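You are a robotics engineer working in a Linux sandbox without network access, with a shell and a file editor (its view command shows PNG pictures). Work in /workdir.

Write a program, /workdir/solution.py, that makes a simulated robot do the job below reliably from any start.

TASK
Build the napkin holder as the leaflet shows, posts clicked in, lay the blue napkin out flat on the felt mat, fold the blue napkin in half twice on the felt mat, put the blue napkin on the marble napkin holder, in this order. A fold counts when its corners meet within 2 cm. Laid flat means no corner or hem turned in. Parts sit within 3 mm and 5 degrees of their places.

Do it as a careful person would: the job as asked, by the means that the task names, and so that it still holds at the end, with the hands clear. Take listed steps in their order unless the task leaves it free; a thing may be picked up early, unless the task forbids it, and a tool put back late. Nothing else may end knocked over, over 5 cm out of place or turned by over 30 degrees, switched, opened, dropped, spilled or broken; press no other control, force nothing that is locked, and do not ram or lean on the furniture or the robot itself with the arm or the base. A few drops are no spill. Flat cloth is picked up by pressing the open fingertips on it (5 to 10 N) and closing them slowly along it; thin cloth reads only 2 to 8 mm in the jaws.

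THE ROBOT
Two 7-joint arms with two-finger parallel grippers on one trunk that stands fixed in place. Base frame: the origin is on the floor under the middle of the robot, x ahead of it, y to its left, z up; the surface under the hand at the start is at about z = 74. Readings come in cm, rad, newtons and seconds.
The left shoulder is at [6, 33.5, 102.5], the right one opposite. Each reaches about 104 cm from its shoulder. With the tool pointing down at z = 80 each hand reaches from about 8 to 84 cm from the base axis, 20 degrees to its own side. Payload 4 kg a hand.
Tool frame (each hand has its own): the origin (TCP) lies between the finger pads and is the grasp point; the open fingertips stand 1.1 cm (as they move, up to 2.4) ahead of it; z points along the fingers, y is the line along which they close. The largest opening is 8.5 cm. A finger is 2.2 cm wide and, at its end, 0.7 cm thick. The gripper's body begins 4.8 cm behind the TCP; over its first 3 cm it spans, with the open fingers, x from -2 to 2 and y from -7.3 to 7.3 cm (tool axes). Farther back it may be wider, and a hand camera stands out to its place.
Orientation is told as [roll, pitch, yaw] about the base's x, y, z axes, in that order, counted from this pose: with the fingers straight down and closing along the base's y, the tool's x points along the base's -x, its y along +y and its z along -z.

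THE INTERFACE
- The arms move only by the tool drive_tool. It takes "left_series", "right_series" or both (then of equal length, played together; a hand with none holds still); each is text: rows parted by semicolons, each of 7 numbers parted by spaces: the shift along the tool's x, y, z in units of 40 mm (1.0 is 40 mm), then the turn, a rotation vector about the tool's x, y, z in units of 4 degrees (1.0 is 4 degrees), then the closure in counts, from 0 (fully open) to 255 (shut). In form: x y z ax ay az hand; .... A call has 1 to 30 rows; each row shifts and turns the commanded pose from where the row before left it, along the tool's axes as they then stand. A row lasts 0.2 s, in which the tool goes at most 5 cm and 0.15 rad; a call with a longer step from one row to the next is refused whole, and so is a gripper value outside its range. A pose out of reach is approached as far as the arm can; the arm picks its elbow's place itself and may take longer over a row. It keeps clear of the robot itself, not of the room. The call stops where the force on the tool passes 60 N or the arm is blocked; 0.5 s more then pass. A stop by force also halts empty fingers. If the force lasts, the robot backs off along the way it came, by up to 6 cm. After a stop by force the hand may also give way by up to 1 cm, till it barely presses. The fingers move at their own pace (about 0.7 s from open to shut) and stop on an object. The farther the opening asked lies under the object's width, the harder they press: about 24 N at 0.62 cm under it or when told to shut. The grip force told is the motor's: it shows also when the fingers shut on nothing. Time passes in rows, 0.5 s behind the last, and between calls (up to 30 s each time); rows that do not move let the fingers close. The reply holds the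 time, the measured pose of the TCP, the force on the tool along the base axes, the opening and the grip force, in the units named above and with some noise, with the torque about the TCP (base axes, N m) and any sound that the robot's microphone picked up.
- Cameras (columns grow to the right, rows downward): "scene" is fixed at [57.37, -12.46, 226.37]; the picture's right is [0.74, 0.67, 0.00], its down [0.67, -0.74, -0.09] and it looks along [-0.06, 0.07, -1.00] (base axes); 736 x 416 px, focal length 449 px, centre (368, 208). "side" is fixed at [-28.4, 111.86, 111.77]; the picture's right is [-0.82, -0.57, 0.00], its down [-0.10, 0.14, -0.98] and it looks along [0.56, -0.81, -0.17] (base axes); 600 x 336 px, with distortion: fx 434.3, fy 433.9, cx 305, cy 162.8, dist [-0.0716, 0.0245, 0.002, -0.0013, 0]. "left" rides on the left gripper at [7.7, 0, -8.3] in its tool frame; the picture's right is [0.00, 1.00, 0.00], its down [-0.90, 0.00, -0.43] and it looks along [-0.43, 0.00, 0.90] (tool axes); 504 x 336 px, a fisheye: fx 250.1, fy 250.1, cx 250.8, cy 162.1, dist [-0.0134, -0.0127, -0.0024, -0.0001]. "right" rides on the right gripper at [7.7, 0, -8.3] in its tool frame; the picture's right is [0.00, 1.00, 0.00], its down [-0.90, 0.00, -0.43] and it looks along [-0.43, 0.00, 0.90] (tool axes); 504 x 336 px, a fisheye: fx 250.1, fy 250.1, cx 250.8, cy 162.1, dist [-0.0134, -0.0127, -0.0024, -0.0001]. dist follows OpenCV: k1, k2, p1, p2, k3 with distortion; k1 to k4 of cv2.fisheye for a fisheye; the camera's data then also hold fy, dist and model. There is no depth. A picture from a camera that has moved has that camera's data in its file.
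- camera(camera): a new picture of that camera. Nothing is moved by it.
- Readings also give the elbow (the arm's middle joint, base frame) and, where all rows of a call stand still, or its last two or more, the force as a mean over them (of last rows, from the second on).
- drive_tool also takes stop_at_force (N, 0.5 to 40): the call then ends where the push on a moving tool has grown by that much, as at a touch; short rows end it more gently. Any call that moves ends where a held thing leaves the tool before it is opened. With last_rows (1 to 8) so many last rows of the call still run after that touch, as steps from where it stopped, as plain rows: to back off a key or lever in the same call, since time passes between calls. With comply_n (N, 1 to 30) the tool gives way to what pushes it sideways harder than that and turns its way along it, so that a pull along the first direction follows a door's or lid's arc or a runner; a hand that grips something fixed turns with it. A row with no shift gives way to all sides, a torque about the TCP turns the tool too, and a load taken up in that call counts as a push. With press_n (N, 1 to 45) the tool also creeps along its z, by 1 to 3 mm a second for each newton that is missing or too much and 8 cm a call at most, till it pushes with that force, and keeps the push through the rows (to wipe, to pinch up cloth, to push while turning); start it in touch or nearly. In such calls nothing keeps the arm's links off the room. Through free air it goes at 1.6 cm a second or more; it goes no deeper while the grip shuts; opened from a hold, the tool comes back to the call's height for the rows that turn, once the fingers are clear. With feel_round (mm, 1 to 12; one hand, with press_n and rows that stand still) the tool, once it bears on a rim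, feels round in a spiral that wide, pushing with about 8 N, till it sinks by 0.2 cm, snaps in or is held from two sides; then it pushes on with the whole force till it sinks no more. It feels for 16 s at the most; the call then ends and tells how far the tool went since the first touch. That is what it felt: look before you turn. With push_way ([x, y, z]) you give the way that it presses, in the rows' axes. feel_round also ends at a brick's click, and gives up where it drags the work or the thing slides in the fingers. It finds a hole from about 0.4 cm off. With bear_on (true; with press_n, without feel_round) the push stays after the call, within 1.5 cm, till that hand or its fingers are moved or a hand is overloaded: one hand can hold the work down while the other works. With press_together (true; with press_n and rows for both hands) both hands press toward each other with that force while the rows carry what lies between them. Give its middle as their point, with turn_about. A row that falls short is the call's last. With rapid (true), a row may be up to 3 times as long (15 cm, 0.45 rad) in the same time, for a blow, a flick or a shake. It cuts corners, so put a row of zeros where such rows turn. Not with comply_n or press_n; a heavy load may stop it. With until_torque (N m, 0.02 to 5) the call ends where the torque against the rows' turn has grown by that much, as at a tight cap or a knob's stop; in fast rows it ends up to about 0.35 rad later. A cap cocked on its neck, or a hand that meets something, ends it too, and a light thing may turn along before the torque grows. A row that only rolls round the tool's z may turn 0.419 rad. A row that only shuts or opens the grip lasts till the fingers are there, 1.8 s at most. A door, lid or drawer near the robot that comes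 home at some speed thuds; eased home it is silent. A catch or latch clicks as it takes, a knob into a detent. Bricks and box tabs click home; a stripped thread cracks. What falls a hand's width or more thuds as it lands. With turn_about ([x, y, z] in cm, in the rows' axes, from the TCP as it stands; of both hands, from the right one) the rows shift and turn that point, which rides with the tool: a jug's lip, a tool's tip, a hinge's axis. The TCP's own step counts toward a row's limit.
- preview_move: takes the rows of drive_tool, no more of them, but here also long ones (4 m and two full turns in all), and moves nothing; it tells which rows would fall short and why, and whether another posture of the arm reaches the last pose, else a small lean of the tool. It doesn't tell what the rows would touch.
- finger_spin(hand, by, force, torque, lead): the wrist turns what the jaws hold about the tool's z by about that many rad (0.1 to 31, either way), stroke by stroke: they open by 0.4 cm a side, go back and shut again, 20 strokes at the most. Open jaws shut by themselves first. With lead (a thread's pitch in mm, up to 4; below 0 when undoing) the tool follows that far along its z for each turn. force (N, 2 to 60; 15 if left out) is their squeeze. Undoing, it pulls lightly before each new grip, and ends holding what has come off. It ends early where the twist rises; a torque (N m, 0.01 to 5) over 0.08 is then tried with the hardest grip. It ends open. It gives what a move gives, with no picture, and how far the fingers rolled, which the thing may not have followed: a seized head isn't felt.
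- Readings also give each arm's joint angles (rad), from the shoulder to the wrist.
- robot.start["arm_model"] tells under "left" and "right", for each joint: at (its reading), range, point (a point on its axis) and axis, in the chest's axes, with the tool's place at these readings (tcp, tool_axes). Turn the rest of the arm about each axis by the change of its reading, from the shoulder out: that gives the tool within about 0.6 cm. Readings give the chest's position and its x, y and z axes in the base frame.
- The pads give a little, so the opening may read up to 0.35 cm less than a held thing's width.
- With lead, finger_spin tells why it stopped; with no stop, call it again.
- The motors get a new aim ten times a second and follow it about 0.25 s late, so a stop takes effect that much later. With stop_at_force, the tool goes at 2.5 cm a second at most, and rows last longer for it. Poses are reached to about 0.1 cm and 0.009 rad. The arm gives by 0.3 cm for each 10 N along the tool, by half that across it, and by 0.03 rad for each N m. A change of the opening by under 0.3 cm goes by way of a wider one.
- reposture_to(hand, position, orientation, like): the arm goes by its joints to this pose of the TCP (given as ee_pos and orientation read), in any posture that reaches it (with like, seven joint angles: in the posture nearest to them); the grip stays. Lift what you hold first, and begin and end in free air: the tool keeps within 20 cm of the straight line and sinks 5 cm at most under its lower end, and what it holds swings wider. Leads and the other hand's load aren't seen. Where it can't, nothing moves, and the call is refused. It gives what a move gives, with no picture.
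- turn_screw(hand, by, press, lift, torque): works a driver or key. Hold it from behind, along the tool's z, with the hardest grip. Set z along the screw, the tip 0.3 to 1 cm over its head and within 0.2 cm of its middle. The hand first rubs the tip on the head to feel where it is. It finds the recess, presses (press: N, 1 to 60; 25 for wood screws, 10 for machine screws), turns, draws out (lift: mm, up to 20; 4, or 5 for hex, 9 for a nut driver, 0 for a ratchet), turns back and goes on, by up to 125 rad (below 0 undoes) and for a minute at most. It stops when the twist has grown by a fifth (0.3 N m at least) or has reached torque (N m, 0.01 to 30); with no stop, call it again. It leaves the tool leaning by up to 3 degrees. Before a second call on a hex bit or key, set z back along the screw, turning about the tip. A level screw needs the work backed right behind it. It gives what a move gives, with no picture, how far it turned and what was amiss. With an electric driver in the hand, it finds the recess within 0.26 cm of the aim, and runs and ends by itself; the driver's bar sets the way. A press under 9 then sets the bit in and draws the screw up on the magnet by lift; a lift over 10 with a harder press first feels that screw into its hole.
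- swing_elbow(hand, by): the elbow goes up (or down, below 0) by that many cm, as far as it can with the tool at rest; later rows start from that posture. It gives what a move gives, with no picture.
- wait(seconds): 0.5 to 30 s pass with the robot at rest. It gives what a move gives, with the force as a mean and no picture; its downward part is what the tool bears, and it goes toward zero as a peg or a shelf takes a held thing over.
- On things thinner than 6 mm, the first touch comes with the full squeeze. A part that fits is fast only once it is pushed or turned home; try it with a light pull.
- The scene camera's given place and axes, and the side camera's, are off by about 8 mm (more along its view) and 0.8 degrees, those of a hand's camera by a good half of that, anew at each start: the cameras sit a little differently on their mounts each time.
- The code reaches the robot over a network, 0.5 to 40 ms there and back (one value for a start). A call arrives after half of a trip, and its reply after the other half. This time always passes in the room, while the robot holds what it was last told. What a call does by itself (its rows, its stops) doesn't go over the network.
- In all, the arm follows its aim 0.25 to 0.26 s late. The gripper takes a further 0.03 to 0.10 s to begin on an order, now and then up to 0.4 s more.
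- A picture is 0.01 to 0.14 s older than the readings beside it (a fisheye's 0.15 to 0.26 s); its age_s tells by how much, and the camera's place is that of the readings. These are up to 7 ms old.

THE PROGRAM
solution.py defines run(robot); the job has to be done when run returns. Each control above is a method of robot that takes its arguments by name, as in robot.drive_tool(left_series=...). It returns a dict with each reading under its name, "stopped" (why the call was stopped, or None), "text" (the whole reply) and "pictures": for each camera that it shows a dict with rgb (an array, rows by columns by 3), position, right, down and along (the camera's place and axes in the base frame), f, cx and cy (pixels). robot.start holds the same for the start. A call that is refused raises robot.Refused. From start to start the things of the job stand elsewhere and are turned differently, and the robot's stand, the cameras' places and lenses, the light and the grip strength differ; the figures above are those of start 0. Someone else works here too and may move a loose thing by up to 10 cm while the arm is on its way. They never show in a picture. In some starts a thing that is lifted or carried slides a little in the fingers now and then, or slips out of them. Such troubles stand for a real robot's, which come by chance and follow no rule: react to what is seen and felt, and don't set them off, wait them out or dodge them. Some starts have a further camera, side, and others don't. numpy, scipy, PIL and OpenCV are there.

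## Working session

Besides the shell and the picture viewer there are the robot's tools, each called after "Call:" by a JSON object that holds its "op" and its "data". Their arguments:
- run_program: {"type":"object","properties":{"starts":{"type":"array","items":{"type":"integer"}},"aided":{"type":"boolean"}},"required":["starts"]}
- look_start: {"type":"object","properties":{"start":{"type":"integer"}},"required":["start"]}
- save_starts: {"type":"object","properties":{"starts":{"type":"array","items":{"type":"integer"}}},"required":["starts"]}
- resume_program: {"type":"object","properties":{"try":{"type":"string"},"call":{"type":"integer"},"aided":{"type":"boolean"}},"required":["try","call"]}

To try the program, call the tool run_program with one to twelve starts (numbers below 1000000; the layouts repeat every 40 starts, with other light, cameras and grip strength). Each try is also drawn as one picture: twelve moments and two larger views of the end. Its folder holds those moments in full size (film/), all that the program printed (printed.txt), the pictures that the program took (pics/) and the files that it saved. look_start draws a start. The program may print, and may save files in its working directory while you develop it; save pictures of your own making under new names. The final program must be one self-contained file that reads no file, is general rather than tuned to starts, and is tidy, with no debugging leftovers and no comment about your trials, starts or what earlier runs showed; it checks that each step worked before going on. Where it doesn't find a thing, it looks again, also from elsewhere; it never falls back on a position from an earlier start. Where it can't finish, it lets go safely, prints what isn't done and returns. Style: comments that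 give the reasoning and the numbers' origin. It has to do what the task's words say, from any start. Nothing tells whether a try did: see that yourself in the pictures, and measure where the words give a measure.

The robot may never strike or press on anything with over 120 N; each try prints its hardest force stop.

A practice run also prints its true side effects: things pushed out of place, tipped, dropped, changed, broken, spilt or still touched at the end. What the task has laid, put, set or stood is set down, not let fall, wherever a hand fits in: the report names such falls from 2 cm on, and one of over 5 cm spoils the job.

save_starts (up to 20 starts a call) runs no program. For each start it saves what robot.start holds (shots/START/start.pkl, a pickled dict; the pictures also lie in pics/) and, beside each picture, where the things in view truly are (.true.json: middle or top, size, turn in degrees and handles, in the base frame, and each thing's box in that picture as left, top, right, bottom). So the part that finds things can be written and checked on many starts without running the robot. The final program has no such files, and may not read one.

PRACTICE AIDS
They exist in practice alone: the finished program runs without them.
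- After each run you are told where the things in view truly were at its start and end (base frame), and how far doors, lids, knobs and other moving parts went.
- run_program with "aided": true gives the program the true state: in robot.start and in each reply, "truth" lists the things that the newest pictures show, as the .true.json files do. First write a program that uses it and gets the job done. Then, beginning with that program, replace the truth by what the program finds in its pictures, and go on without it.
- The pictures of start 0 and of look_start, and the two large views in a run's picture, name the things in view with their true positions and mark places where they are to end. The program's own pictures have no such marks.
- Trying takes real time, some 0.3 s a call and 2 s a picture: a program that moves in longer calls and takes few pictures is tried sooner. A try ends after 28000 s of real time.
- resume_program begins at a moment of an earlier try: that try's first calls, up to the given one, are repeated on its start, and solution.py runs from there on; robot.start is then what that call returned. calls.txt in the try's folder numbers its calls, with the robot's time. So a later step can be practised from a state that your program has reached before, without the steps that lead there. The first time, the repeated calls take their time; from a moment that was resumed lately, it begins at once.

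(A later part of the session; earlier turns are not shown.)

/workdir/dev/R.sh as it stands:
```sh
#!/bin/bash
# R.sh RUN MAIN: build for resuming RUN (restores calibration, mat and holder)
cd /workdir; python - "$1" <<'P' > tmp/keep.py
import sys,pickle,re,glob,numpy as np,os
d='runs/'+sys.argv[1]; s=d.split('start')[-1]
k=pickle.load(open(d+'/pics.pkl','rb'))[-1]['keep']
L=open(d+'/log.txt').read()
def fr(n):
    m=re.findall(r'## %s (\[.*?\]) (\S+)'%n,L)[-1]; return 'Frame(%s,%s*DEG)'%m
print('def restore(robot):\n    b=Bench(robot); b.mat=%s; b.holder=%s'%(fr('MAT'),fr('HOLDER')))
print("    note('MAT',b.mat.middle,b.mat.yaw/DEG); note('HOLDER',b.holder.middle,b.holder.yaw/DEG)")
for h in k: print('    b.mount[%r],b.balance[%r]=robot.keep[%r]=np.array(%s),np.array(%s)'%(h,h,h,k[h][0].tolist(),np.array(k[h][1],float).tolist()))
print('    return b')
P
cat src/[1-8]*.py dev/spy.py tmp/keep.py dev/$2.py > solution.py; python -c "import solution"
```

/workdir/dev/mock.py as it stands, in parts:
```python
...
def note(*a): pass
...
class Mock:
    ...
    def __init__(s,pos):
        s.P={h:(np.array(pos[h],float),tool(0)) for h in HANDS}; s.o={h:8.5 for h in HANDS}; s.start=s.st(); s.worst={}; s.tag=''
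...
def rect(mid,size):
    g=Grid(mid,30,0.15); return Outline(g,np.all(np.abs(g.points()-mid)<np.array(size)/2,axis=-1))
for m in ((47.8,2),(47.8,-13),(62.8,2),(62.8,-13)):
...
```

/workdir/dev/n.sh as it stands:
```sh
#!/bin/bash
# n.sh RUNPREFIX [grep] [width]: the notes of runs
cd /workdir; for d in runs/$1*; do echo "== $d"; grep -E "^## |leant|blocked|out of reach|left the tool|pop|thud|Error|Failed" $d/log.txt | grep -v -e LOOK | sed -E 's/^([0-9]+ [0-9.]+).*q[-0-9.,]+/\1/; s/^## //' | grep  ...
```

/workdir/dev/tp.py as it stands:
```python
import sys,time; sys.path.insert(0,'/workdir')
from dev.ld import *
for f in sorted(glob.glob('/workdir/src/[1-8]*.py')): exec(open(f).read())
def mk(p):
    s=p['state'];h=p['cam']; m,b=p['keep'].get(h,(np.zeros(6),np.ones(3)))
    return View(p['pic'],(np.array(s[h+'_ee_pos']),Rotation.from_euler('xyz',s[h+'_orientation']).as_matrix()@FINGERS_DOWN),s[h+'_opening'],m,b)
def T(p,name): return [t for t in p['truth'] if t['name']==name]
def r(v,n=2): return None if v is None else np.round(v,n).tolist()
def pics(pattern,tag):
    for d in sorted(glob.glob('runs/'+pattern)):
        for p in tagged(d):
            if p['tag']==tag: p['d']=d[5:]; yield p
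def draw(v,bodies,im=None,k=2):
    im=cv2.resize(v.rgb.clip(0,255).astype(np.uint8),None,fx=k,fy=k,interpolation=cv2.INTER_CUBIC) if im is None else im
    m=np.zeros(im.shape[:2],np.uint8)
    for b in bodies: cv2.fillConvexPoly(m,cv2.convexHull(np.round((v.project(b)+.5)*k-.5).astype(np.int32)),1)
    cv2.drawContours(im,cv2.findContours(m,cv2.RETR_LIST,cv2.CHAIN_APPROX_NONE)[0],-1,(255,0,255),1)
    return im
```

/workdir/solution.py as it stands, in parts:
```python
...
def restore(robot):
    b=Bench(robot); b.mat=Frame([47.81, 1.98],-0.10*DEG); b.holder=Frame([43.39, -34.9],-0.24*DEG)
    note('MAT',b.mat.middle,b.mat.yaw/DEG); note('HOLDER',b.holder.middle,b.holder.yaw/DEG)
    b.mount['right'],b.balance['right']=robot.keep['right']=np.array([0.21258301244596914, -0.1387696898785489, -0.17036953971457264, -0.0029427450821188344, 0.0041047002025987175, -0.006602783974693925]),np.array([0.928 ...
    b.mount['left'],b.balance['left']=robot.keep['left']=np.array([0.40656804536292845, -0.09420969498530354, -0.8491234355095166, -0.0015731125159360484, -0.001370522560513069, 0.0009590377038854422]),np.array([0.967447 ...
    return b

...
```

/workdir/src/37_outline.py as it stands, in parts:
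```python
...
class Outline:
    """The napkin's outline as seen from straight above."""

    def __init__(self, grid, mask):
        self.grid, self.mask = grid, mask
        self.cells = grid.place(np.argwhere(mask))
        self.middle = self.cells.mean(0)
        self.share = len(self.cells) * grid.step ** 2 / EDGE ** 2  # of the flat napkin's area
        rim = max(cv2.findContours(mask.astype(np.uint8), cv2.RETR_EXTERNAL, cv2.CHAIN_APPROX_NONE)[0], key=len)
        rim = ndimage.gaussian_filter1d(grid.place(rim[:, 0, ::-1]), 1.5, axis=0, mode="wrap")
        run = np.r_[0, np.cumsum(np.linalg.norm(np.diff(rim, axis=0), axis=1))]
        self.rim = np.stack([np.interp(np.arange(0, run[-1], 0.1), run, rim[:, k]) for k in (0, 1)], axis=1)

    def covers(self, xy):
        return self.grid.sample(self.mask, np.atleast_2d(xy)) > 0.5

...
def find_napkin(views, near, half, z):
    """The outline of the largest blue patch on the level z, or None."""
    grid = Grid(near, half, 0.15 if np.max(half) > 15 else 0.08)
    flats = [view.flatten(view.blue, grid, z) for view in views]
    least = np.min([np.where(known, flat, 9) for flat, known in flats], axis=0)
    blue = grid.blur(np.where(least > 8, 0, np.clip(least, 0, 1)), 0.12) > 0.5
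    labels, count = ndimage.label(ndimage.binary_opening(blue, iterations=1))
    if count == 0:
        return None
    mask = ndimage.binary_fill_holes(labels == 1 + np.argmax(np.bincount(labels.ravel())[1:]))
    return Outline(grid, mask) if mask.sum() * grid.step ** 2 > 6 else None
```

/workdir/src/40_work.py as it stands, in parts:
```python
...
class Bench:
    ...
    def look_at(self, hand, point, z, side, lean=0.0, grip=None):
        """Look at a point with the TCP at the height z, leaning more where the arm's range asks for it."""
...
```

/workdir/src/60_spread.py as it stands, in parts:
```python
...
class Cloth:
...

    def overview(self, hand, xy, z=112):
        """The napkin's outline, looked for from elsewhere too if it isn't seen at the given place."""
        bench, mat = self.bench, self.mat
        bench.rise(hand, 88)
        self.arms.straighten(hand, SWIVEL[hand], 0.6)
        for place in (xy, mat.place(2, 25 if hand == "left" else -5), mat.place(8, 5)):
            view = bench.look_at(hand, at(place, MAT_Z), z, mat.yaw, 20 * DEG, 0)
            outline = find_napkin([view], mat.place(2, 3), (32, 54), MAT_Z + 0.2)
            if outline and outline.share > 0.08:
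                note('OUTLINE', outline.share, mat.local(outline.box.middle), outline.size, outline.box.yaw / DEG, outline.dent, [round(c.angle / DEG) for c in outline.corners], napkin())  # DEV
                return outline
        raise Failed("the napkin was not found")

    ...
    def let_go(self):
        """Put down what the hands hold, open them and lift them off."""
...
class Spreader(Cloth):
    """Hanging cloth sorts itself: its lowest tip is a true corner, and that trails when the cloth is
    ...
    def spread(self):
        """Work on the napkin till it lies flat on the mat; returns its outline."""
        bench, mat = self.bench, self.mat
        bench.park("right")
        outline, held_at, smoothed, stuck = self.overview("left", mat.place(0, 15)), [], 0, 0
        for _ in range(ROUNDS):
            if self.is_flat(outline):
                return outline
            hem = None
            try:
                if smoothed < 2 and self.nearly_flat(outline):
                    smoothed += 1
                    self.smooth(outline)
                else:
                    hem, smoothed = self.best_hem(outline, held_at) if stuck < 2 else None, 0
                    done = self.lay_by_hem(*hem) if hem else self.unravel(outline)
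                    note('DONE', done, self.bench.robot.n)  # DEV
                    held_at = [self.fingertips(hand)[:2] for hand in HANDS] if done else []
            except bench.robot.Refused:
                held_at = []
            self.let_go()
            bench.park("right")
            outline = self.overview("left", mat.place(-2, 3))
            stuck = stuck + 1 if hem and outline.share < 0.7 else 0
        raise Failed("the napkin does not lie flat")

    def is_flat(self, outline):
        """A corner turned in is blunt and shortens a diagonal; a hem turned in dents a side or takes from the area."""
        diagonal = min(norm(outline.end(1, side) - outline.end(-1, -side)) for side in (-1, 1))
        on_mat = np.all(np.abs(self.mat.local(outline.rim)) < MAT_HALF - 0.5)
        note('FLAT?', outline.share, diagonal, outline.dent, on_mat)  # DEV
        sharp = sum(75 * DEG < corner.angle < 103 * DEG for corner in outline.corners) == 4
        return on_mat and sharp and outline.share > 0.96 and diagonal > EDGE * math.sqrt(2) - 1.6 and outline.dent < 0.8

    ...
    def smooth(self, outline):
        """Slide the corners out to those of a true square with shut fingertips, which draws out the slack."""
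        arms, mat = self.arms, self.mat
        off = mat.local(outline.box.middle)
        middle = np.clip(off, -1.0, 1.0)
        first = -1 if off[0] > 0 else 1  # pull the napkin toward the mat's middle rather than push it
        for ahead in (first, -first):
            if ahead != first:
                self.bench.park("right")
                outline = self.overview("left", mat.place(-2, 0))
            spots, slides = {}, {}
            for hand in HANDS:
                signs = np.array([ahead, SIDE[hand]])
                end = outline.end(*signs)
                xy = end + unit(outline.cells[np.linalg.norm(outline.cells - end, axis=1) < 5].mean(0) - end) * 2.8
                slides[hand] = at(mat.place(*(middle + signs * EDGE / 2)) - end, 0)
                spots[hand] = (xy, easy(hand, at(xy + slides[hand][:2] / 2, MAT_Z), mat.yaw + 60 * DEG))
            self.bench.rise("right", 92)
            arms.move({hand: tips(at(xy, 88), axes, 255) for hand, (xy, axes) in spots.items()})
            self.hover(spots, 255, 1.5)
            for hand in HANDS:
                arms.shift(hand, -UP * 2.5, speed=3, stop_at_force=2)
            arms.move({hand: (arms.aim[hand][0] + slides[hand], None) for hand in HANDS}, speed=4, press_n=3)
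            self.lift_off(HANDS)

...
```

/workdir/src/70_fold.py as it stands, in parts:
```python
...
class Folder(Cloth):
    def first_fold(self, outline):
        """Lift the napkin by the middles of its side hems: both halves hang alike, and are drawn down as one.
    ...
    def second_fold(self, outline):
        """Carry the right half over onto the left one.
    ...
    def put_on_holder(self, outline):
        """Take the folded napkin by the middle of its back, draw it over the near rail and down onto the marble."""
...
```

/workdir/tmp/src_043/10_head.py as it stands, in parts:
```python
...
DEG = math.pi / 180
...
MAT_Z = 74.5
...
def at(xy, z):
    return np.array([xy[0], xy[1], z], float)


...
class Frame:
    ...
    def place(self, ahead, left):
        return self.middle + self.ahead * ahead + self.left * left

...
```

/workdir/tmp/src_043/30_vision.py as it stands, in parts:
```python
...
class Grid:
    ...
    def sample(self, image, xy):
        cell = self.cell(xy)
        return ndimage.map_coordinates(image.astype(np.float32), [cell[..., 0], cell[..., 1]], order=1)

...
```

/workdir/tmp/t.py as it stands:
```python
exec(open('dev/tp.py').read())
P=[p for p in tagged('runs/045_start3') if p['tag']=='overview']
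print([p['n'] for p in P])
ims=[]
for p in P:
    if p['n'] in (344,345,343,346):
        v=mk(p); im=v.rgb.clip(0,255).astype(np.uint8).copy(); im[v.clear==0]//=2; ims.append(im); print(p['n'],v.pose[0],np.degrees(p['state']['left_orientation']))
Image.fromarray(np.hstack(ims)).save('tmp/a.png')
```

View /workdir/tmp/a.png

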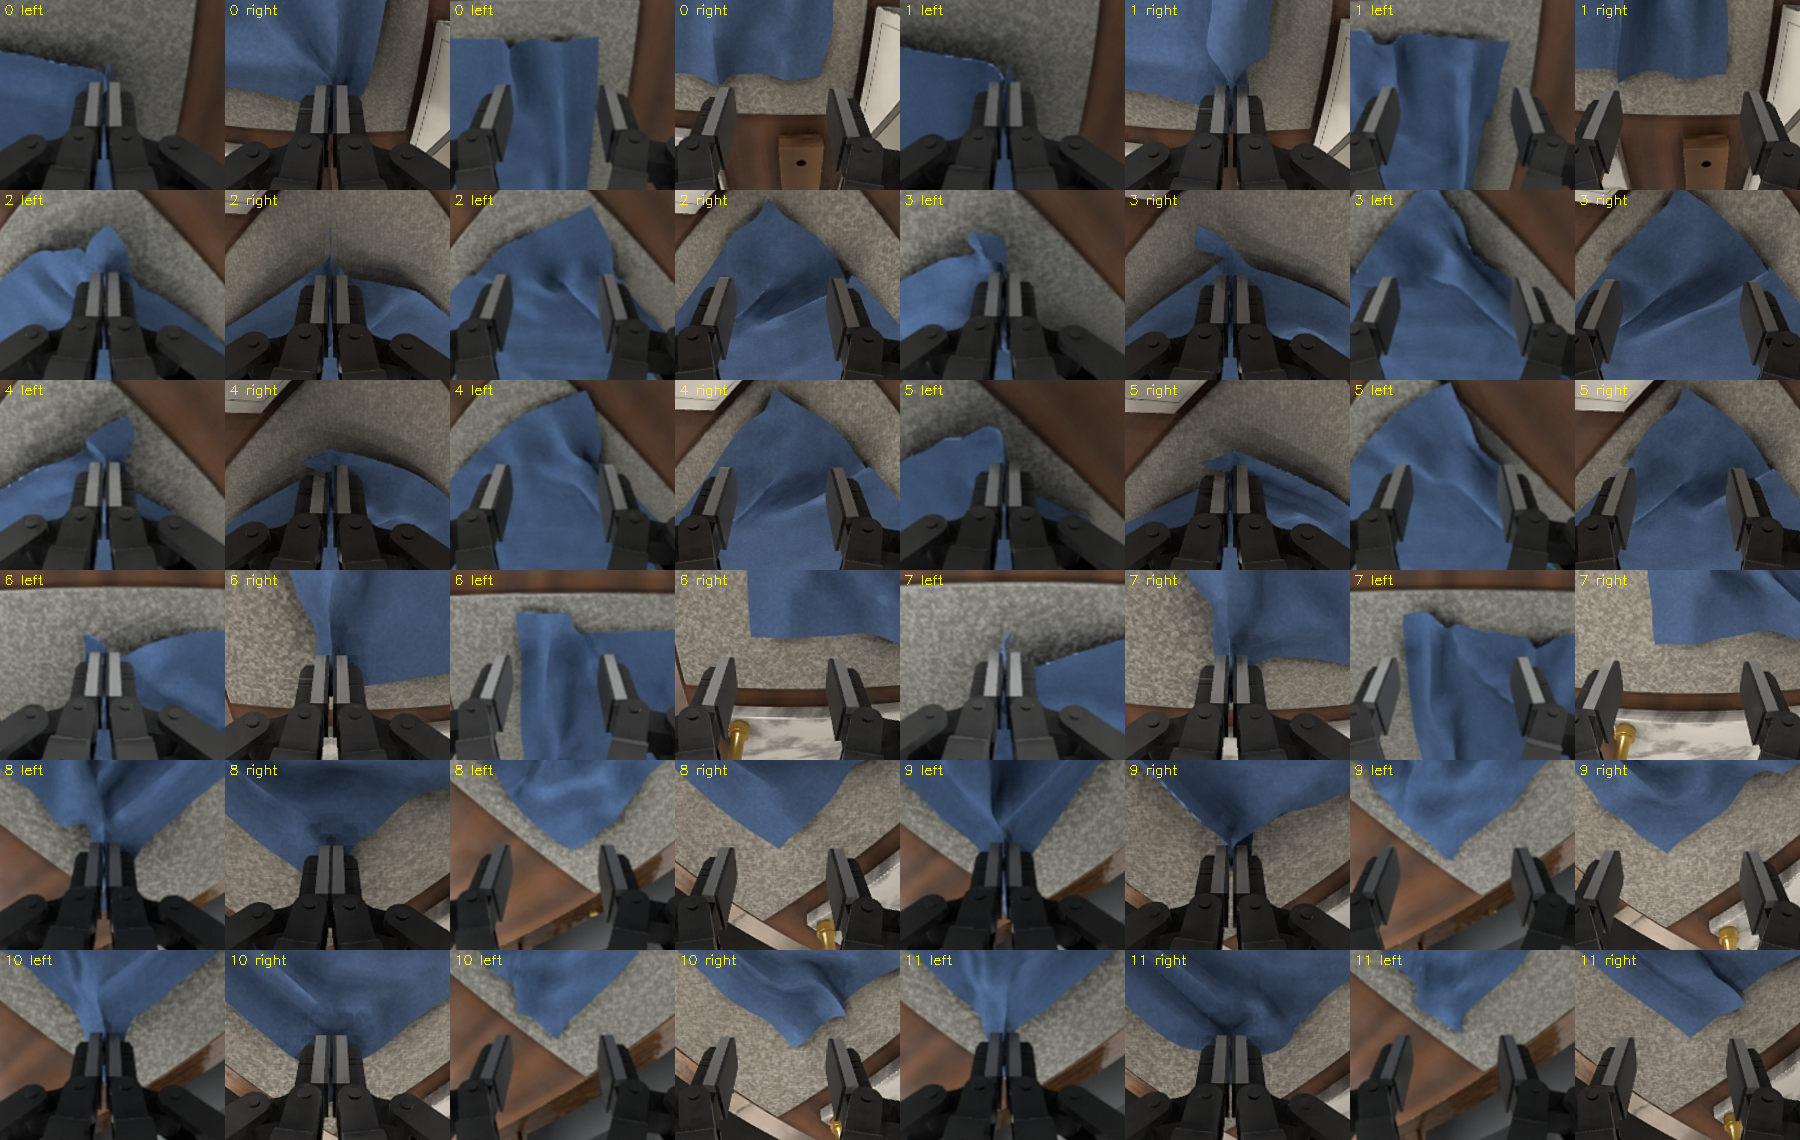

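```bash
cd /workdir && sed -i "s/^Image.fromarray.*/mont([cv2.resize(i,None,fx=1.5,fy=1.5) for i in ims],'tmp\/a.png',2)/" tmp/t.py && python tmp/t.py
```

```text
[227, 242, 265, 280, 298, 318, 331, 344, 357, 370, 412, 425, 438]
344 [ 37.77   5.09 111.88] [  0.          19.59515659 179.79415611]
```

View /workdir/tmp/a.png

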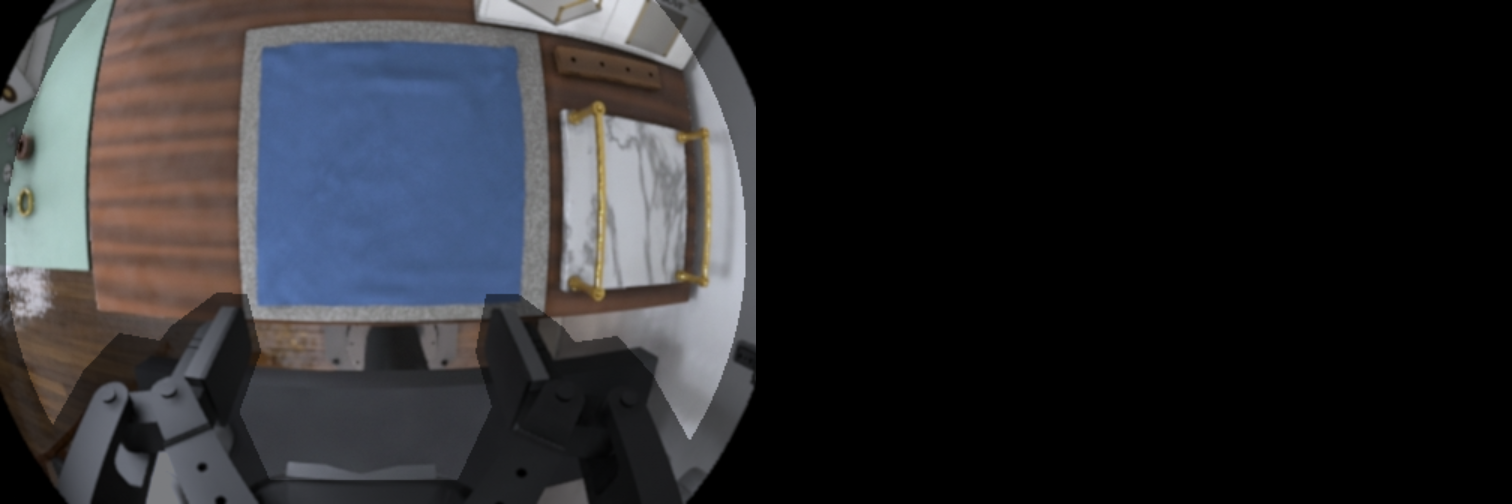

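```bash
cd /workdir && python - <<'E'
import re
p='src/37_outline.py'; s=open(p).read()
s=s.replace('''    def __init__(self, grid, mask):
        self.grid, self.mask = grid, mask
''','''    def __init__(self, grid, mask, unseen):
        self.grid, self.mask = grid, mask
''')
s=s.replace('''for k in (0, 1)], axis=1)

    def covers''','''for k in (0, 1)], axis=1)
        self.cut = self.rim[grid.sample(ndimage.binary_dilation(unseen, iterations=3), self.rim) > 0.5]

    def covers''')
s=s.replace("return Outline(grid, mask) if","return Outline(grid, mask, least > 8) if")
open(p,'w').write(s)
p='src/60_spread.py'; s=open(p).read()
s=s.replace('''    def overview(self, hand, xy, z=112):
        """The napkin's outline, looked for from elsewhere too if it isn't seen at the given place."""''','''    def overview(self, hand, xy, z=116):
        """The napkin's outline, looked for from elsewhere too if it isn't seen whole at the given place."""''')
s=s.replace('''            view = bench.look_at(hand, at(place, MAT_Z), z, mat.yaw, 20 * DEG, 0)
            outline = find_napkin([view], mat.place(2, 3), (32, 54), MAT_Z + 0.2)
''','''            views = [bench.look_at(hand, at(place, MAT_Z), z, mat.yaw, 20 * DEG, 0)]
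            outline = find_napkin(views, mat.place(2, 3), (32, 54), MAT_Z + 0.2)
            if outline and len(outline.cut):
                views.append(bench.look_at(hand, at((place + outline.cut.mean(0)) / 2, MAT_Z), z, mat.yaw, 20 * DEG))
                outline = find_napkin(views, mat.place(2, 3), (32, 54), MAT_Z + 0.2)
''')
s=s.replace('outline = self.overview("left", mat.place(-2, 3))','outline = self.overview("left", mat.place(-4, 2))').replace('self.overview("left", mat.place(-2, 0))','self.overview("left", mat.place(-4, 0))')
open(p,'w').write(s)
E
sed -i 's/return Outline(g,np.all(np.abs(g.points()-mid)<np.array(size)\/2,axis=-1))/m=np.all(np.abs(g.points()-mid)<np.array(size)\/2,axis=-1); return Outline(g,m,m\&False)/' dev/mock.py
cat > dev/m3.py <<'E'

def main(robot):
    b=restore(robot)
    S=Spreader(b); o=S.overview('left',b.mat.place(-4,2)); note('ISFLAT',S.is_flat(o),robot.n)
    f=Folder(b); o=f.first_fold(o)
    o=o and f.second_fold(o)
    o=o and f.put_on_holder(o)
    note('END',bool(o)); f.let_go()
E
python dev/mock.py | cut -c1-170; dev/R.sh 045_start3 m3
```

```text
[47.8  2. ]
   ('second_fold:70 <module><second_fold<hover', 'left') [0.0, 0.7, 54.3, 35.1, 83.8, 42.7, -15.3, 78.1, 20.2]
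   ('second_fold:71 <module><second_fold<shift<go', 'left') [0.0, 0.7, 54.2, 34.0, 84.9, 42.7, -15.3, 77.0, 20.2]
   ('second_fold:72 <module><second_fold<go', 'left') [0.0, 0.7, 54.2, 34.0, 84.9, 42.7, -15.3, 77.0, 20.2]
   ('second_fold:79 <module>', 'left') [0.0, 0.4, 53.9, 33.7, 85.0, 42.7, -15.1, 77.1, 20.2]
   ('second_fold:92 <module><second_fold<follow', 'left') [3.2, 0.0, 31.3, 10.8, 133.9, 42.8, 17.1, 78.2, 20.0]
   ('second_fold:95 <module><second_fold', 'left') [4.5, 0.0, 28.8, 11.2, 158.5, 42.8, 22.3, 77.8, 20.0]
   ('second_fold:95 <module><second_fold<slip_off<lift_off', 'left') [4.1, 0.0, 29.9, 8.1, 92.8, 42.8, 22.3, 82.5, 20.0]
   ('put_on_holder:115 <module><put_on_holder<follow', 'right') [0.0, 4.3, 38.4, 34.3, -34.2, 43.5, -39.4, 80.5, 18.0]
   ('put_on_holder:119 <module><put_on_holder<shift<go', 'right') [0.0, 3.7, 38.8, 39.6, -43.1, 43.5, -39.3, 81.5, 24.0]
[ 47.8 -13. ]
   ('second_fold:70 <module><second_fold<hover', 'left') [0.0, 0.7, 67.7, 58.1, 77.2, 42.7, -30.3, 78.1, 20.2]
   ('second_fold:71 <module><second_fold<shift<go', 'left') [0.0, 0.7, 67.7, 57.1, 77.7, 42.7, -30.3, 77.0, 20.2]
   ('second_fold:72 <module><second_fold<go', 'left') [0.0, 0.7, 67.7, 57.1, 77.7, 42.7, -30.3, 77.0, 20.2]
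   ('second_fold:79 <module>', 'left') [0.0, 0.4, 67.4, 56.6, 77.8, 42.7, -30.1, 77.1, 20.2]
   ('put_on_holder:115 <module><put_on_holder<follow', 'right') [0.0, 4.3, 39.9, 29.4, -15.7, 43.5, -54.4, 80.5, 18.0]
   ('put_on_holder:119 <module><put_on_holder<shift<go', 'right') [0.0, 3.7, 39.1, 32.4, -29.5, 43.5, -54.3, 81.5, 24.0]
[62.8  2. ]
   ('second_fold:70 <module><second_fold<hover', 'left') [0.0, 0.6, 56.5, 36.6, 77.2, 47.1, -15.3, 78.1, 20.2]
   ('second_fold:71 <module><second_fold<shift<go', 'left') [0.0, 0.7, 56.4, 36.1, 77.7, 47.1, -15.3, 77.5, 20.2]
   ('second_fold:72 <module><second_fold<go', 'left') [0.0, 0.7, 56.4, 35.5, 78.1, 47.0, -15.3, 77.0, 20.2]
   ('second_fold:79 <module>', 'left') [0.0, 0.4, 56.1, 35.2, 78.2, 47.1, -15.1, 77.1, 20.2]
   ('second_fold:92 <module><second_fold<follow', 'left') [3.9, 0.0, 34.3, 8.8, 115.2, 47.1, 18.3, 77.8, 20.0]
   ('second_fold:95 <module><second_fold', 'left') [4.4, 0.0, 32.8, 7.3, 132.5, 47.1, 22.3, 77.8, 20.0]
   ('second_fold:95 <module><second_fold<slip_off<lift_off', 'left') [4.6, 0.0, 33.2, 6.9, 94.8, 47.1, 22.3, 80.1, 20.0]
   ('put_on_holder:115 <module><put_on_holder<follow', 'right') [0.0, 4.3, 53.2, 49.6, -20.3, 58.5, -39.4, 80.5, 18.0]
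   ('put_on_holder:119 <module><put_on_holder<shift<go', 'right') [0.0, 3.7, 53.4, 53.3, -27.2, 58.5, -39.3, 81.5, 24.0]
[ 62.8 -13. ]
   ('second_fold:70 <module><second_fold<hover', 'left') [0.0, 0.6, 69.5, 61.2, 72.1, 47.1, -30.3, 78.1, 20.2]
   ('second_fold:71 <module><second_fold<shift<go', 'left') [0.0, 0.7, 69.5, 60.7, 72.3, 47.1, -30.3, 77.5, 20.2]
   ('second_fold:72 <module><second_fold<go', 'left') [0.0, 0.7, 69.4, 60.2, 72.5, 47.0, -30.3, 77.0, 20.2]
   ('second_fold:79 <module>', 'left') [0.0, 0.4, 69.2, 59.6, 72.7, 47.1, -30.1, 77.1, 20.2]
   ('put_on_holder:115 <module><put_on_holder<follow', 'right') [0.0, 4.3, 54.2, 46.0, -5.1, 58.5, -54.4, 80.5, 18.0]
   ('put_on_holder:119 <module><put_on_holder<shift<go', 'right') [0.0, 3.7, 53.6, 47.4, -14.1, 58.5, -54.3, 81.5, 24.0]
   ('unravel:334 <module><unravel<take_corners<go', 'left') [6.4, 0.0, 76.4, 58.4, -5.9, 77.2, -27.4, 86.0, 35.0]
   ('unravel:334 unravel<take_corners<pinch<hover', 'left') [6.1, 0.0, 76.1, 55.8, -6.1, 77.2, -27.4, 82.5, 35.0]
   ('unravel:334 take_corners<pinch<shift<go', 'left') [5.9, 0.0, 75.9, 51.6, -6.4, 77.2, -27.4, 77.0, 35.0]
   ('unravel:334 <module><unravel<take_corners', 'left') [5.9, 0.0, 75.9, 51.6, -6.4, 77.2, -27.4, 77.0, 35.0]
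   ('unravel:334 <module><unravel<take_corners<pinch', 'left') [5.9, 0.0, 75.9, 51.8, -6.4, 77.2, -27.4, 77.3, 35.0]
   ('unravel:335 lay_out<draw_down<carry<follow', 'left') [4.0, 0.0, 74.0, 48.8, -5.9, 76.8, -27.3, 79.5, 38.7]
```

Call:
{"op": "resume_program", "data": {"try": "045_start3", "call": 344, "aided": true}}

```text
start 3: the program ran to its end; ended at 605 s after 50 calls; force stops 0; side effects: none; picture: runs/047_start3/film.png
truly, at the start (base frame, cm): brass rail middle [42.4, 4.8, 75.0], turned 21.0 degrees; brass rail middle [46.8, -6.3, 75.0], turned 9.0 degrees; brass post middle [65.0, -24.4, 78.3], turned 93.0 degrees; brass post middle [65.2, -29.9, 78.3], turned 93.0 degrees; brass post middle [65.4, -35.4, 78.3], turned 93.0 degrees; brass post middle [65.7, -40.9, 78.3], turned 93.0 degrees; blue napkin middle [44.2, 38.3, 76.4], its own corners [[38.2, 38.1, 74.5], [45.7, 27.9, 74.2], [41.2, 33.4, 80.0], [39.7, 52.3, 74.1]], 17% lying open; felt mat top [47.8, 2.0, 74.5], turned -90.0 degrees; marble napkin holder top [43.5, -35.0, 75.5], turned -90.0 degrees; napkin holder middle [43.5, -35.0, 75.4], turned -90.0 degrees; post block middle [65.3, -32.6, 74.8], turned 3.0 degrees; napkin holder leaflet middle [79.1, -31.0, 87.3], turned -90.0 degrees
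truly, at the end (base frame, cm): brass rail middle [43.4, -23.3, 82.3], turned 0.0 degrees; brass rail middle [43.6, -46.7, 82.3], turned 0.0 degrees; brass post middle [31.8, -46.7, 79.5], turned 27.0 degrees; brass post middle [31.8, -23.3, 79.5], turned 28.0 degrees; brass post middle [55.2, -23.3, 79.5], turned 93.0 degrees; brass post middle [55.2, -46.7, 79.5], turned 93.0 degrees; blue napkin middle [44.2, -32.1, 75.9], its own corners [[38.2, -20.2, 75.5], [36.8, -23.4, 76.0], [35.6, -23.8, 76.0], [36.9, -21.9, 75.9]], 28% lying open; felt mat top [47.8, 2.0, 74.5], turned -90.0 degrees; marble napkin holder top [43.5, -35.0, 75.5], turned -90.0 degrees; napkin holder middle [43.5, -35.0, 75.4], turned -90.0 degrees; post block middle [65.1, -32.7, 74.8], turned 3.0 degrees; napkin holder leaflet middle [79.1, -31.0, 87.3], turned -90.0 degrees; brass band middle [46.0, 74.0, 74.6], turned -90.0 degrees
```

```bash
cd /workdir; dev/n.sh 047 . 220
```

```text
== runs/047_start3
MAT [47.81, 1.98] -0.10
HOLDER [43.39, -34.9] -0.24
OUTLINE 0.97 [-0.53, 0.93] [36.29, 36.71] 0.28 0.46 [96, 87, 95, 93] T[[28.8, 21.3, 74.6], [65.4, 20.8, 74.6], [65.6, -15.4, 74.6], [29.1, -15.4, 74.6]] 0.97
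FLAT? 0.97 50.04 0.46 True
ISFLAT False 3
PINCHED {'l': 0.22, 'r': 0.2}
OUTLINE 0.50 [4.5, 1.01] [18.71, 36.89] -0.34 2.27 [93, 123, 134, 89, 93] T[[43.2, 21.6, 74.8], [43.5, 21.3, 74.7], [43.5, -15.4, 75.0], [43.2, -15.1, 74.9]] 0.5
FOLD1 18 gaps[0.4, 0.4, 36.4, 36.7, 36.7, 37.0]
20 543.8 left hand out of reach, approached as far as the arm can: row 6 (row 6: the arm would meet the other arm; short by 3.8 cm and 0.017 rad)
SHUT 0.19 0.20
DOWN2 27
OUTLINE 0.26 [4.18, 12.33] [19.19, 20.16] 0.00 1.59 [106, 97, 96, 112] T[[44.9, 24.6, 74.6], [43.4, 20.8, 74.8], [43.2, 22.7, 75.1], [43.9, 22.5, 74.8]] 0.26
FOLD2 37 gaps[0.8, 1.8, 1.9, 2.3, 2.6, 4.1]
PINCHED {'r': 0.18}
PUT 50 0.27 [0.52, 2.75] [19.03, 20.58] -9.16 2.05 gaps[1.3, 1.5, 2.2, 2.3, 3.5, 4.5]
END True
```

```bash
cd /workdir && cut -c1-250 runs/047_start3/log.txt | sed -n 8,75p
```

```text
## FLAT? 0.97 50.04 0.46 True
## ISFLAT False 3
4 510.6 (6) drive  | L [47.01, 19.29, 94.94] [0.4, 0.1, -89.7] F[0.4, 0.6, 0.4] o8.51/0 e28,142 q0.1,-0.0,1.0,-1.9 | R [47.51, -13.78, 95.1] [0.1, 0.1, -89.6] F[-0.5, 0.8, 0.0] o8.50/0 e-22,140 q0.4,-0.2,1.1,1.3 
5 512.7 (8) drive  | L [47.09, 19.22, 82.93] [0.4, 0.1, -89.7] F[-0.3, -0.8, 0.1] o3.60/0 e25,138 q0.1,-0.0,0.7,-1.9 | R [47.3, -13.91, 83.06] [0.2, 0.2, -89.5] F[0.0, -0.1, 0.4] o3.62/0 e-19,137 q0.3,-0.3,0.8,1.4 
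6 513.8 (9) drive  | L [47.24, 19.39, 78.53] [0.3, 0.1, -89.7] F[0.1, -1.1, 0.5] o3.60/0 e25,136 q0.0,-0.0,0.6,-1.9 | R [47.46, -13.75, 78.7] [0.2, 0.2, -89.5] F[-0.7, -0.1, -0.4] o3.62/0 e-18,135 q0.3,-0.3,0.7,1.4 
7 515.4 (11) drive {'stop_at_force': 3} | L [47.27, 19.39, 76.93] [0.3, 0.1, -89.7] F[-0.5, 0.1, 2.5] o3.60/0 e24,135 q0.0,-0.0,0.5,-1.9 stopped in row 5 (left hand): FORCE
8 517.0 (16) drive {'stop_at_force': 3} | R [47.45, -13.65, 76.93] [0.1, 0.2, -89.5] F[0.0, 0.5, 0.9] o3.62/0 e-17,134 q0.3,-0.3,0.6,1.4 stopped in row 5 (right hand): FORCE
9 521.5 (29) drive {'press_n': 8} | L [47.31, 19.3, 77.03] [0.4, 0.1, -90.0] F[-1.0, -0.6, 8.7] o0.22/22 e24,135 q0.0,-0.0,0.5,-1.9 | R [47.44, -13.68, 77.03] [0.5, 0.4, -89.4] F[-0.4, 1.0, 7.8] o0.20/22 e-18,134 q0.2,-0.3,0.6,1.4 
10 522.6 (32) drive  | L [47.29, 19.31, 77.25] [0.3, 0.2, -90.0] F[0.1, -0.3, 0.4] o0.22/22 e24,135 q0.0,-0.0,0.6,-1.9 | R [47.4, -13.71, 77.16] [0.4, 0.3, -89.4] F[1.0, 0.3, 0.3] o0.20/22 e-17,134 q0.3,-0.3,0.6,1.4 
## PINCHED {'l': 0.22, 'r': 0.2}
11 527.0 (48) drive  | L [37.98, 19.75, 96.7] [-0.2, -0.1, -89.9] F[0.2, -0.7, 0.1] o0.22/22 e30,144 q0.1,-0.0,1.0,-1.9 | R [38.18, -13.21, 96.72] [-0.3, -0.2, -90.0] F[0.5, -1.0, 0.5] o0.20/22 e-26,143 q0.3,-0.1,1.1,1.1 
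12 531.3 (67) drive  | L [59.93, 19.78, 77.64] [0.1, 0.0, -89.9] F[0.8, -0.8, 0.6] o0.22/22 e25,130 q0.0,-0.0,0.8,-1.8 | R [59.8, -13.29, 77.73] [0.1, -0.2, -90.4] F[-0.3, 0.0, -0.3] o0.20/22 e-18,128 q0.3,-0.3,0.9,1.4 
13 533.0 (73) drive  | L [63.07, 19.9, 77.57] [0.2, 0.0, -90.0] F[0.4, 0.2, 0.0] o3.04/0 e25,128 q0.0,-0.0,0.9,-1.8 
14 534.1 (77) drive  | L [63.01, 19.88, 84.55] [0.2, 0.0, -90.0] F[-0.5, 0.3, 0.1] o3.04/0 e26,131 q0.1,-0.0,1.1,-1.8 
15 535.2 (80) drive  | L [63.09, 19.99, 87.84] [0.2, 0.0, -90.0] F[-0.4, 0.5, -0.8] o3.04/0 e26,132 q0.1,-0.0,1.1,-1.8 
16 538.4 (90) drive  | L [38.09, 5.0, 99.75] [-0.1, 20.1, 179.9] F[-0.5, 1.0, -0.3] o8.51/0 e29,143 q-0.3,0.4,0.9,-1.2 
17 539.4 (93) wait {'seconds': 0.5} | L [38.11, 5.01, 99.72] [-0.1, 20.0, 180.0] F[0.1, -0.2, -0.3] o8.51/0 e29,144 q-0.3,0.4,0.9,-1.2 | R [59.8, -13.29, 77.75] [0.1, -0.2, -90.4] F[-0.9, -0.2, 1.2] o0.20/22 e-18,128 q0.3,-0.3,0.9,1.4 
## LOOK overview 18
18 pic#1 left ([[43.2, 21.6, 74.8], [43.5, 21.3, 74.7], [43.5, -15.4, 75.0], [43.2, -15.1, 74.9]], 0.5)
## OUTLINE 0.50 [4.5, 1.01] [18.71, 36.89] -0.34 2.27 [93, 123, 134, 89, 93] T[[43.2, 21.6, 74.8], [43.5, 21.3, 74.7], [43.5, -15.4, 75.0], [43.2, -15.1, 74.9]] 0.5
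## FOLD1 18 gaps[0.4, 0.4, 36.4, 36.7, 36.7, 37.0]
19 540.4 (99) drive  | R [60.13, -13.33, 78.4] [-10.0, 0.0, -90.0] F[0.3, 0.6, -0.1] o0.20/22 e-19,124 q0.2,-0.3,1.2,1.4 
20 543.8 (111) drive  | L [43.33, -11.12, 91.83] [2.6, 19.9, -178.7] F[-0.1, -0.1, 0.4] o4.05/0 e10,137 q0.4,0.1,0.8,-1.0 left hand out of reach, approached as far as the arm can: row 6 (row 6: the arm would meet the other arm; short by 3.8 cm and 0.
21 545.0 (116) drive  | L [44.4, -14.58, 82.78] [3.2, 19.9, -178.5] F[-0.5, 0.4, 0.7] o4.05/0 e4,132 q0.4,0.0,0.6,-1.0 
22 546.1 (120) drive  | L [44.3, -14.6, 78.17] [3.2, 19.9, -178.6] F[-0.7, 0.7, -0.2] o4.05/0 e2,129 q0.3,0.0,0.5,-1.1 
23 547.4 (125) drive {'stop_at_force': 2} | L [44.25, -14.71, 77.21] [3.2, 19.9, -178.6] F[0.5, -0.3, 0.9] o4.05/0 e2,129 q0.3,0.0,0.5,-1.1 stopped in row 4 (left hand): FORCE
24 548.8 (130) drive {'press_n': 5, 'bear_on': True} | L [44.29, -14.76, 77.18] [3.1, 19.8, -178.5] F[-0.9, 1.7, 5.5] o4.12/1 e2,128 q0.3,0.0,0.5,-1.1 
25 552.7 (151) drive  | R [55.3, -4.57, 84.13] [0.1, -4.9, 179.9] F[-1.5, -0.9, -0.7] o0.20/22 e-9,128 q0.6,-0.5,1.2,-0.1 
26 555.0 (165) drive  | L [44.39, -12.68, 77.31] [3.4, 20.2, -178.3] F[0.7, -0.9, 3.4] o0.19/18 e3,130 q0.3,0.0,0.5,-1.1 
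## SHUT 0.19 0.20
27 561.2 (216) drive  | L [44.11, 19.44, 77.46] [0.3, 20.1, -179.7] F[1.0, -0.3, 1.4] o0.19/17 e19,137 q0.2,-0.1,-0.1,-0.3 | R [58.13, 19.97, 78.23] [-7.2, -7.4, 90.8] F[0.7, -0.4, 2.3] o0.20/22 e0,116 q0.7,-0.8,1.2,-2.1 
## DOWN2 27
28 563.4 (235) drive  | L [44.2, 23.4, 77.29] [0.3, 20.0, -179.7] F[-0.1, -0.1, 0.7] o3.01/0 e23,137 q0.2,-0.0,-0.2,-0.3 
29 564.6 (247) drive  | L [44.1, 23.48, 84.31] [0.3, 20.1, -179.7] F[-0.5, -0.8, -0.3] o3.01/0 e25,142 q0.3,-0.0,0.1,-0.3 
30 566.3 (264) drive  | R [61.23, 19.94, 77.93] [-7.3, -6.9, 90.4] F[-0.7, -0.2, 0.6] o3.02/0 e-2,113 q0.7,-0.7,1.3,-2.1 
31 567.6 (270) drive  | R [59.85, 18.49, 85.13] [-7.3, -7.0, 90.5] F[0.4, 0.3, -0.8] o3.02/0 e-2,118 q0.8,-0.7,1.3,-2.1 
32 568.9 (271) drive  | L [44.13, 23.51, 91.9] [0.3, 20.1, -179.7] F[0.7, -0.3, 0.2] o3.01/0 e29,144 q0.4,0.1,0.4,-0.3 
33 571.0 (274) drive  | L [38.07, 43.89, 105.75] [0.3, 0.1, 180.0] F[0.4, -0.9, 0.6] o8.52/0 e33,145 q0.6,-0.1,1.3,0.4 
34 571.9 (275) drive  | R [59.27, 17.85, 90.01] [-7.3, -7.0, 90.4] F[-0.8, 0.3, 0.0] o3.02/0 e-2,121 q0.8,-0.7,1.4,-2.1 
35 575.6 (279) drive  | R [43.94, 12.14, 94.03] [-0.1, 19.7, 179.8] F[0.0, 0.5, 0.1] o8.51/0 e-6,135 q0.7,-0.2,0.9,-0.8 
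36 576.6 (280) wait {'seconds': 0.5} | L [38.07, 43.9, 105.74] [-0.1, 0.1, 180.0] F[-0.1, 0.2, 0.2] o8.52/0 e33,145 q0.6,-0.0,1.3,0.4 | R [43.94, 12.13, 94.05] [-0.1, 19.7, 179.8] F[0.1, 0.4, -0.6] o8.51/0 e-7,135 q0.7,-0.2,0.9,-0.8 
## LOOK overview 37
37 pic#2 right ([[44.9, 24.6, 74.6], [43.4, 20.8, 74.8], [43.2, 22.7, 75.1], [43.9, 22.5, 74.8]], 0.26)
## OUTLINE 0.26 [4.18, 12.33] [19.19, 20.16] 0.00 1.59 [106, 97, 96, 112] T[[44.9, 24.6, 74.6], [43.4, 20.8, 74.8], [43.2, 22.7, 75.1], [43.9, 22.5, 74.8]] 0.26
## FOLD2 37 gaps[0.8, 1.8, 1.9, 2.3, 2.6, 4.1]
38 578.8 (284) drive  | R [52.28, 5.28, 83.25] [-3.3, -0.1, 179.9] F[0.5, -0.6, 0.4] o3.63/0 e-8,129 q0.4,-0.4,1.1,-0.4 
39 579.9 (287) drive  | R [52.48, 5.12, 78.43] [-2.7, -0.1, 179.9] F[0.4, -0.4, -0.4] o3.63/0 e-7,127 q0.4,-0.5,1.0,-0.4 
40 581.4 (303) drive {'stop_at_force': 3} | R [52.5, 5.16, 76.94] [-2.8, -0.1, 179.9] F[0.7, -0.1, 2.1] o3.63/0 e-7,126 q0.4,-0.5,0.9,-0.4 stopped in row 5 (right hand): FORCE
41 584.3 (338) drive {'press_n': 5} | R [52.6, 6.72, 77.1] [-2.9, -0.1, 180.0] F[0.0, -2.4, 4.7] o0.78/5 e-6,125 q0.4,-0.5,1.0,-0.4 
42 585.4 (350) drive  | R [52.45, 6.8, 77.22] [-2.9, -0.2, 179.9] F[-0.5, -0.4, 0.4] o0.18/22 e-6,125 q0.4,-0.5,1.0,-0.4 
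## PINCHED {'r': 0.18}
43 592.1 (395) drive  | R [43.27, -19.84, 86.25] [0.0, 0.0, 179.8] F[-0.1, 0.2, 0.0] o0.18/22 e-21,140 q0.5,-0.3,0.8,-0.0 
44 597.5 (444) drive  | R [43.41, -40.02, 78.46] [24.0, 0.2, 179.8] F[0.0, 0.5, 3.0] o0.18/22 e-16,133 q0.7,-0.1,0.4,0.0 
45 598.8 (453) drive  | R [43.43, -40.05, 78.43] [24.1, 0.2, 179.8] F[-0.5, 0.0, 2.8] o2.14/0 e-16,133 q0.7,-0.1,0.4,0.0 
46 601.2 (460) drive  | R [43.41, -37.24, 87.31] [24.1, 0.1, 179.8] F[-0.3, -0.5, -1.0] o2.08/0 e-16,137 q0.9,-0.0,0.7,-0.0 
47 602.2 (461) drive  | R [43.42, -37.07, 91.74] [23.9, 0.2, 179.8] F[0.0, -0.2, 0.0] o2.08/0 e-18,139 q0.9,0.0,0.9,-0.0 
48 603.5 (462) drive  | R [36.66, -34.75, 95.75] [-0.1, 20.4, 179.9] F[-0.6, -0.6, 0.1] o8.53/0 e-41,144 q0.9,0.4,0.6,-0.3 
49 604.5 (464) wait {'seconds': 0.5} | L [38.07, 43.89, 105.74] [-0.1, 0.1, 180.0] F[-0.9, 0.0, 0.1] o8.52/0 e33,145 q0.6,-0.0,1.3,0.4 | R [36.75, -34.78, 95.77] [0.0, 20.2, 179.9] F[0.8, -0.4, -0.1] o8.53/0 e-41,143 q0.9,0.4,0.6,-0.3 
## LOOK put_on_holder 50
50 pic#3 right ([[38.2, -20.2, 75.5], [36.8, -23.4, 76.0], [35.6, -23.8, 76.0], [36.9, -21.9, 75.9]], 0.28)
## PUT 50 0.27 [0.52, 2.75] [19.03, 20.58] -9.16 2.05 gaps[1.3, 1.5, 2.2, 2.3, 3.5, 4.5]
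## END True
```

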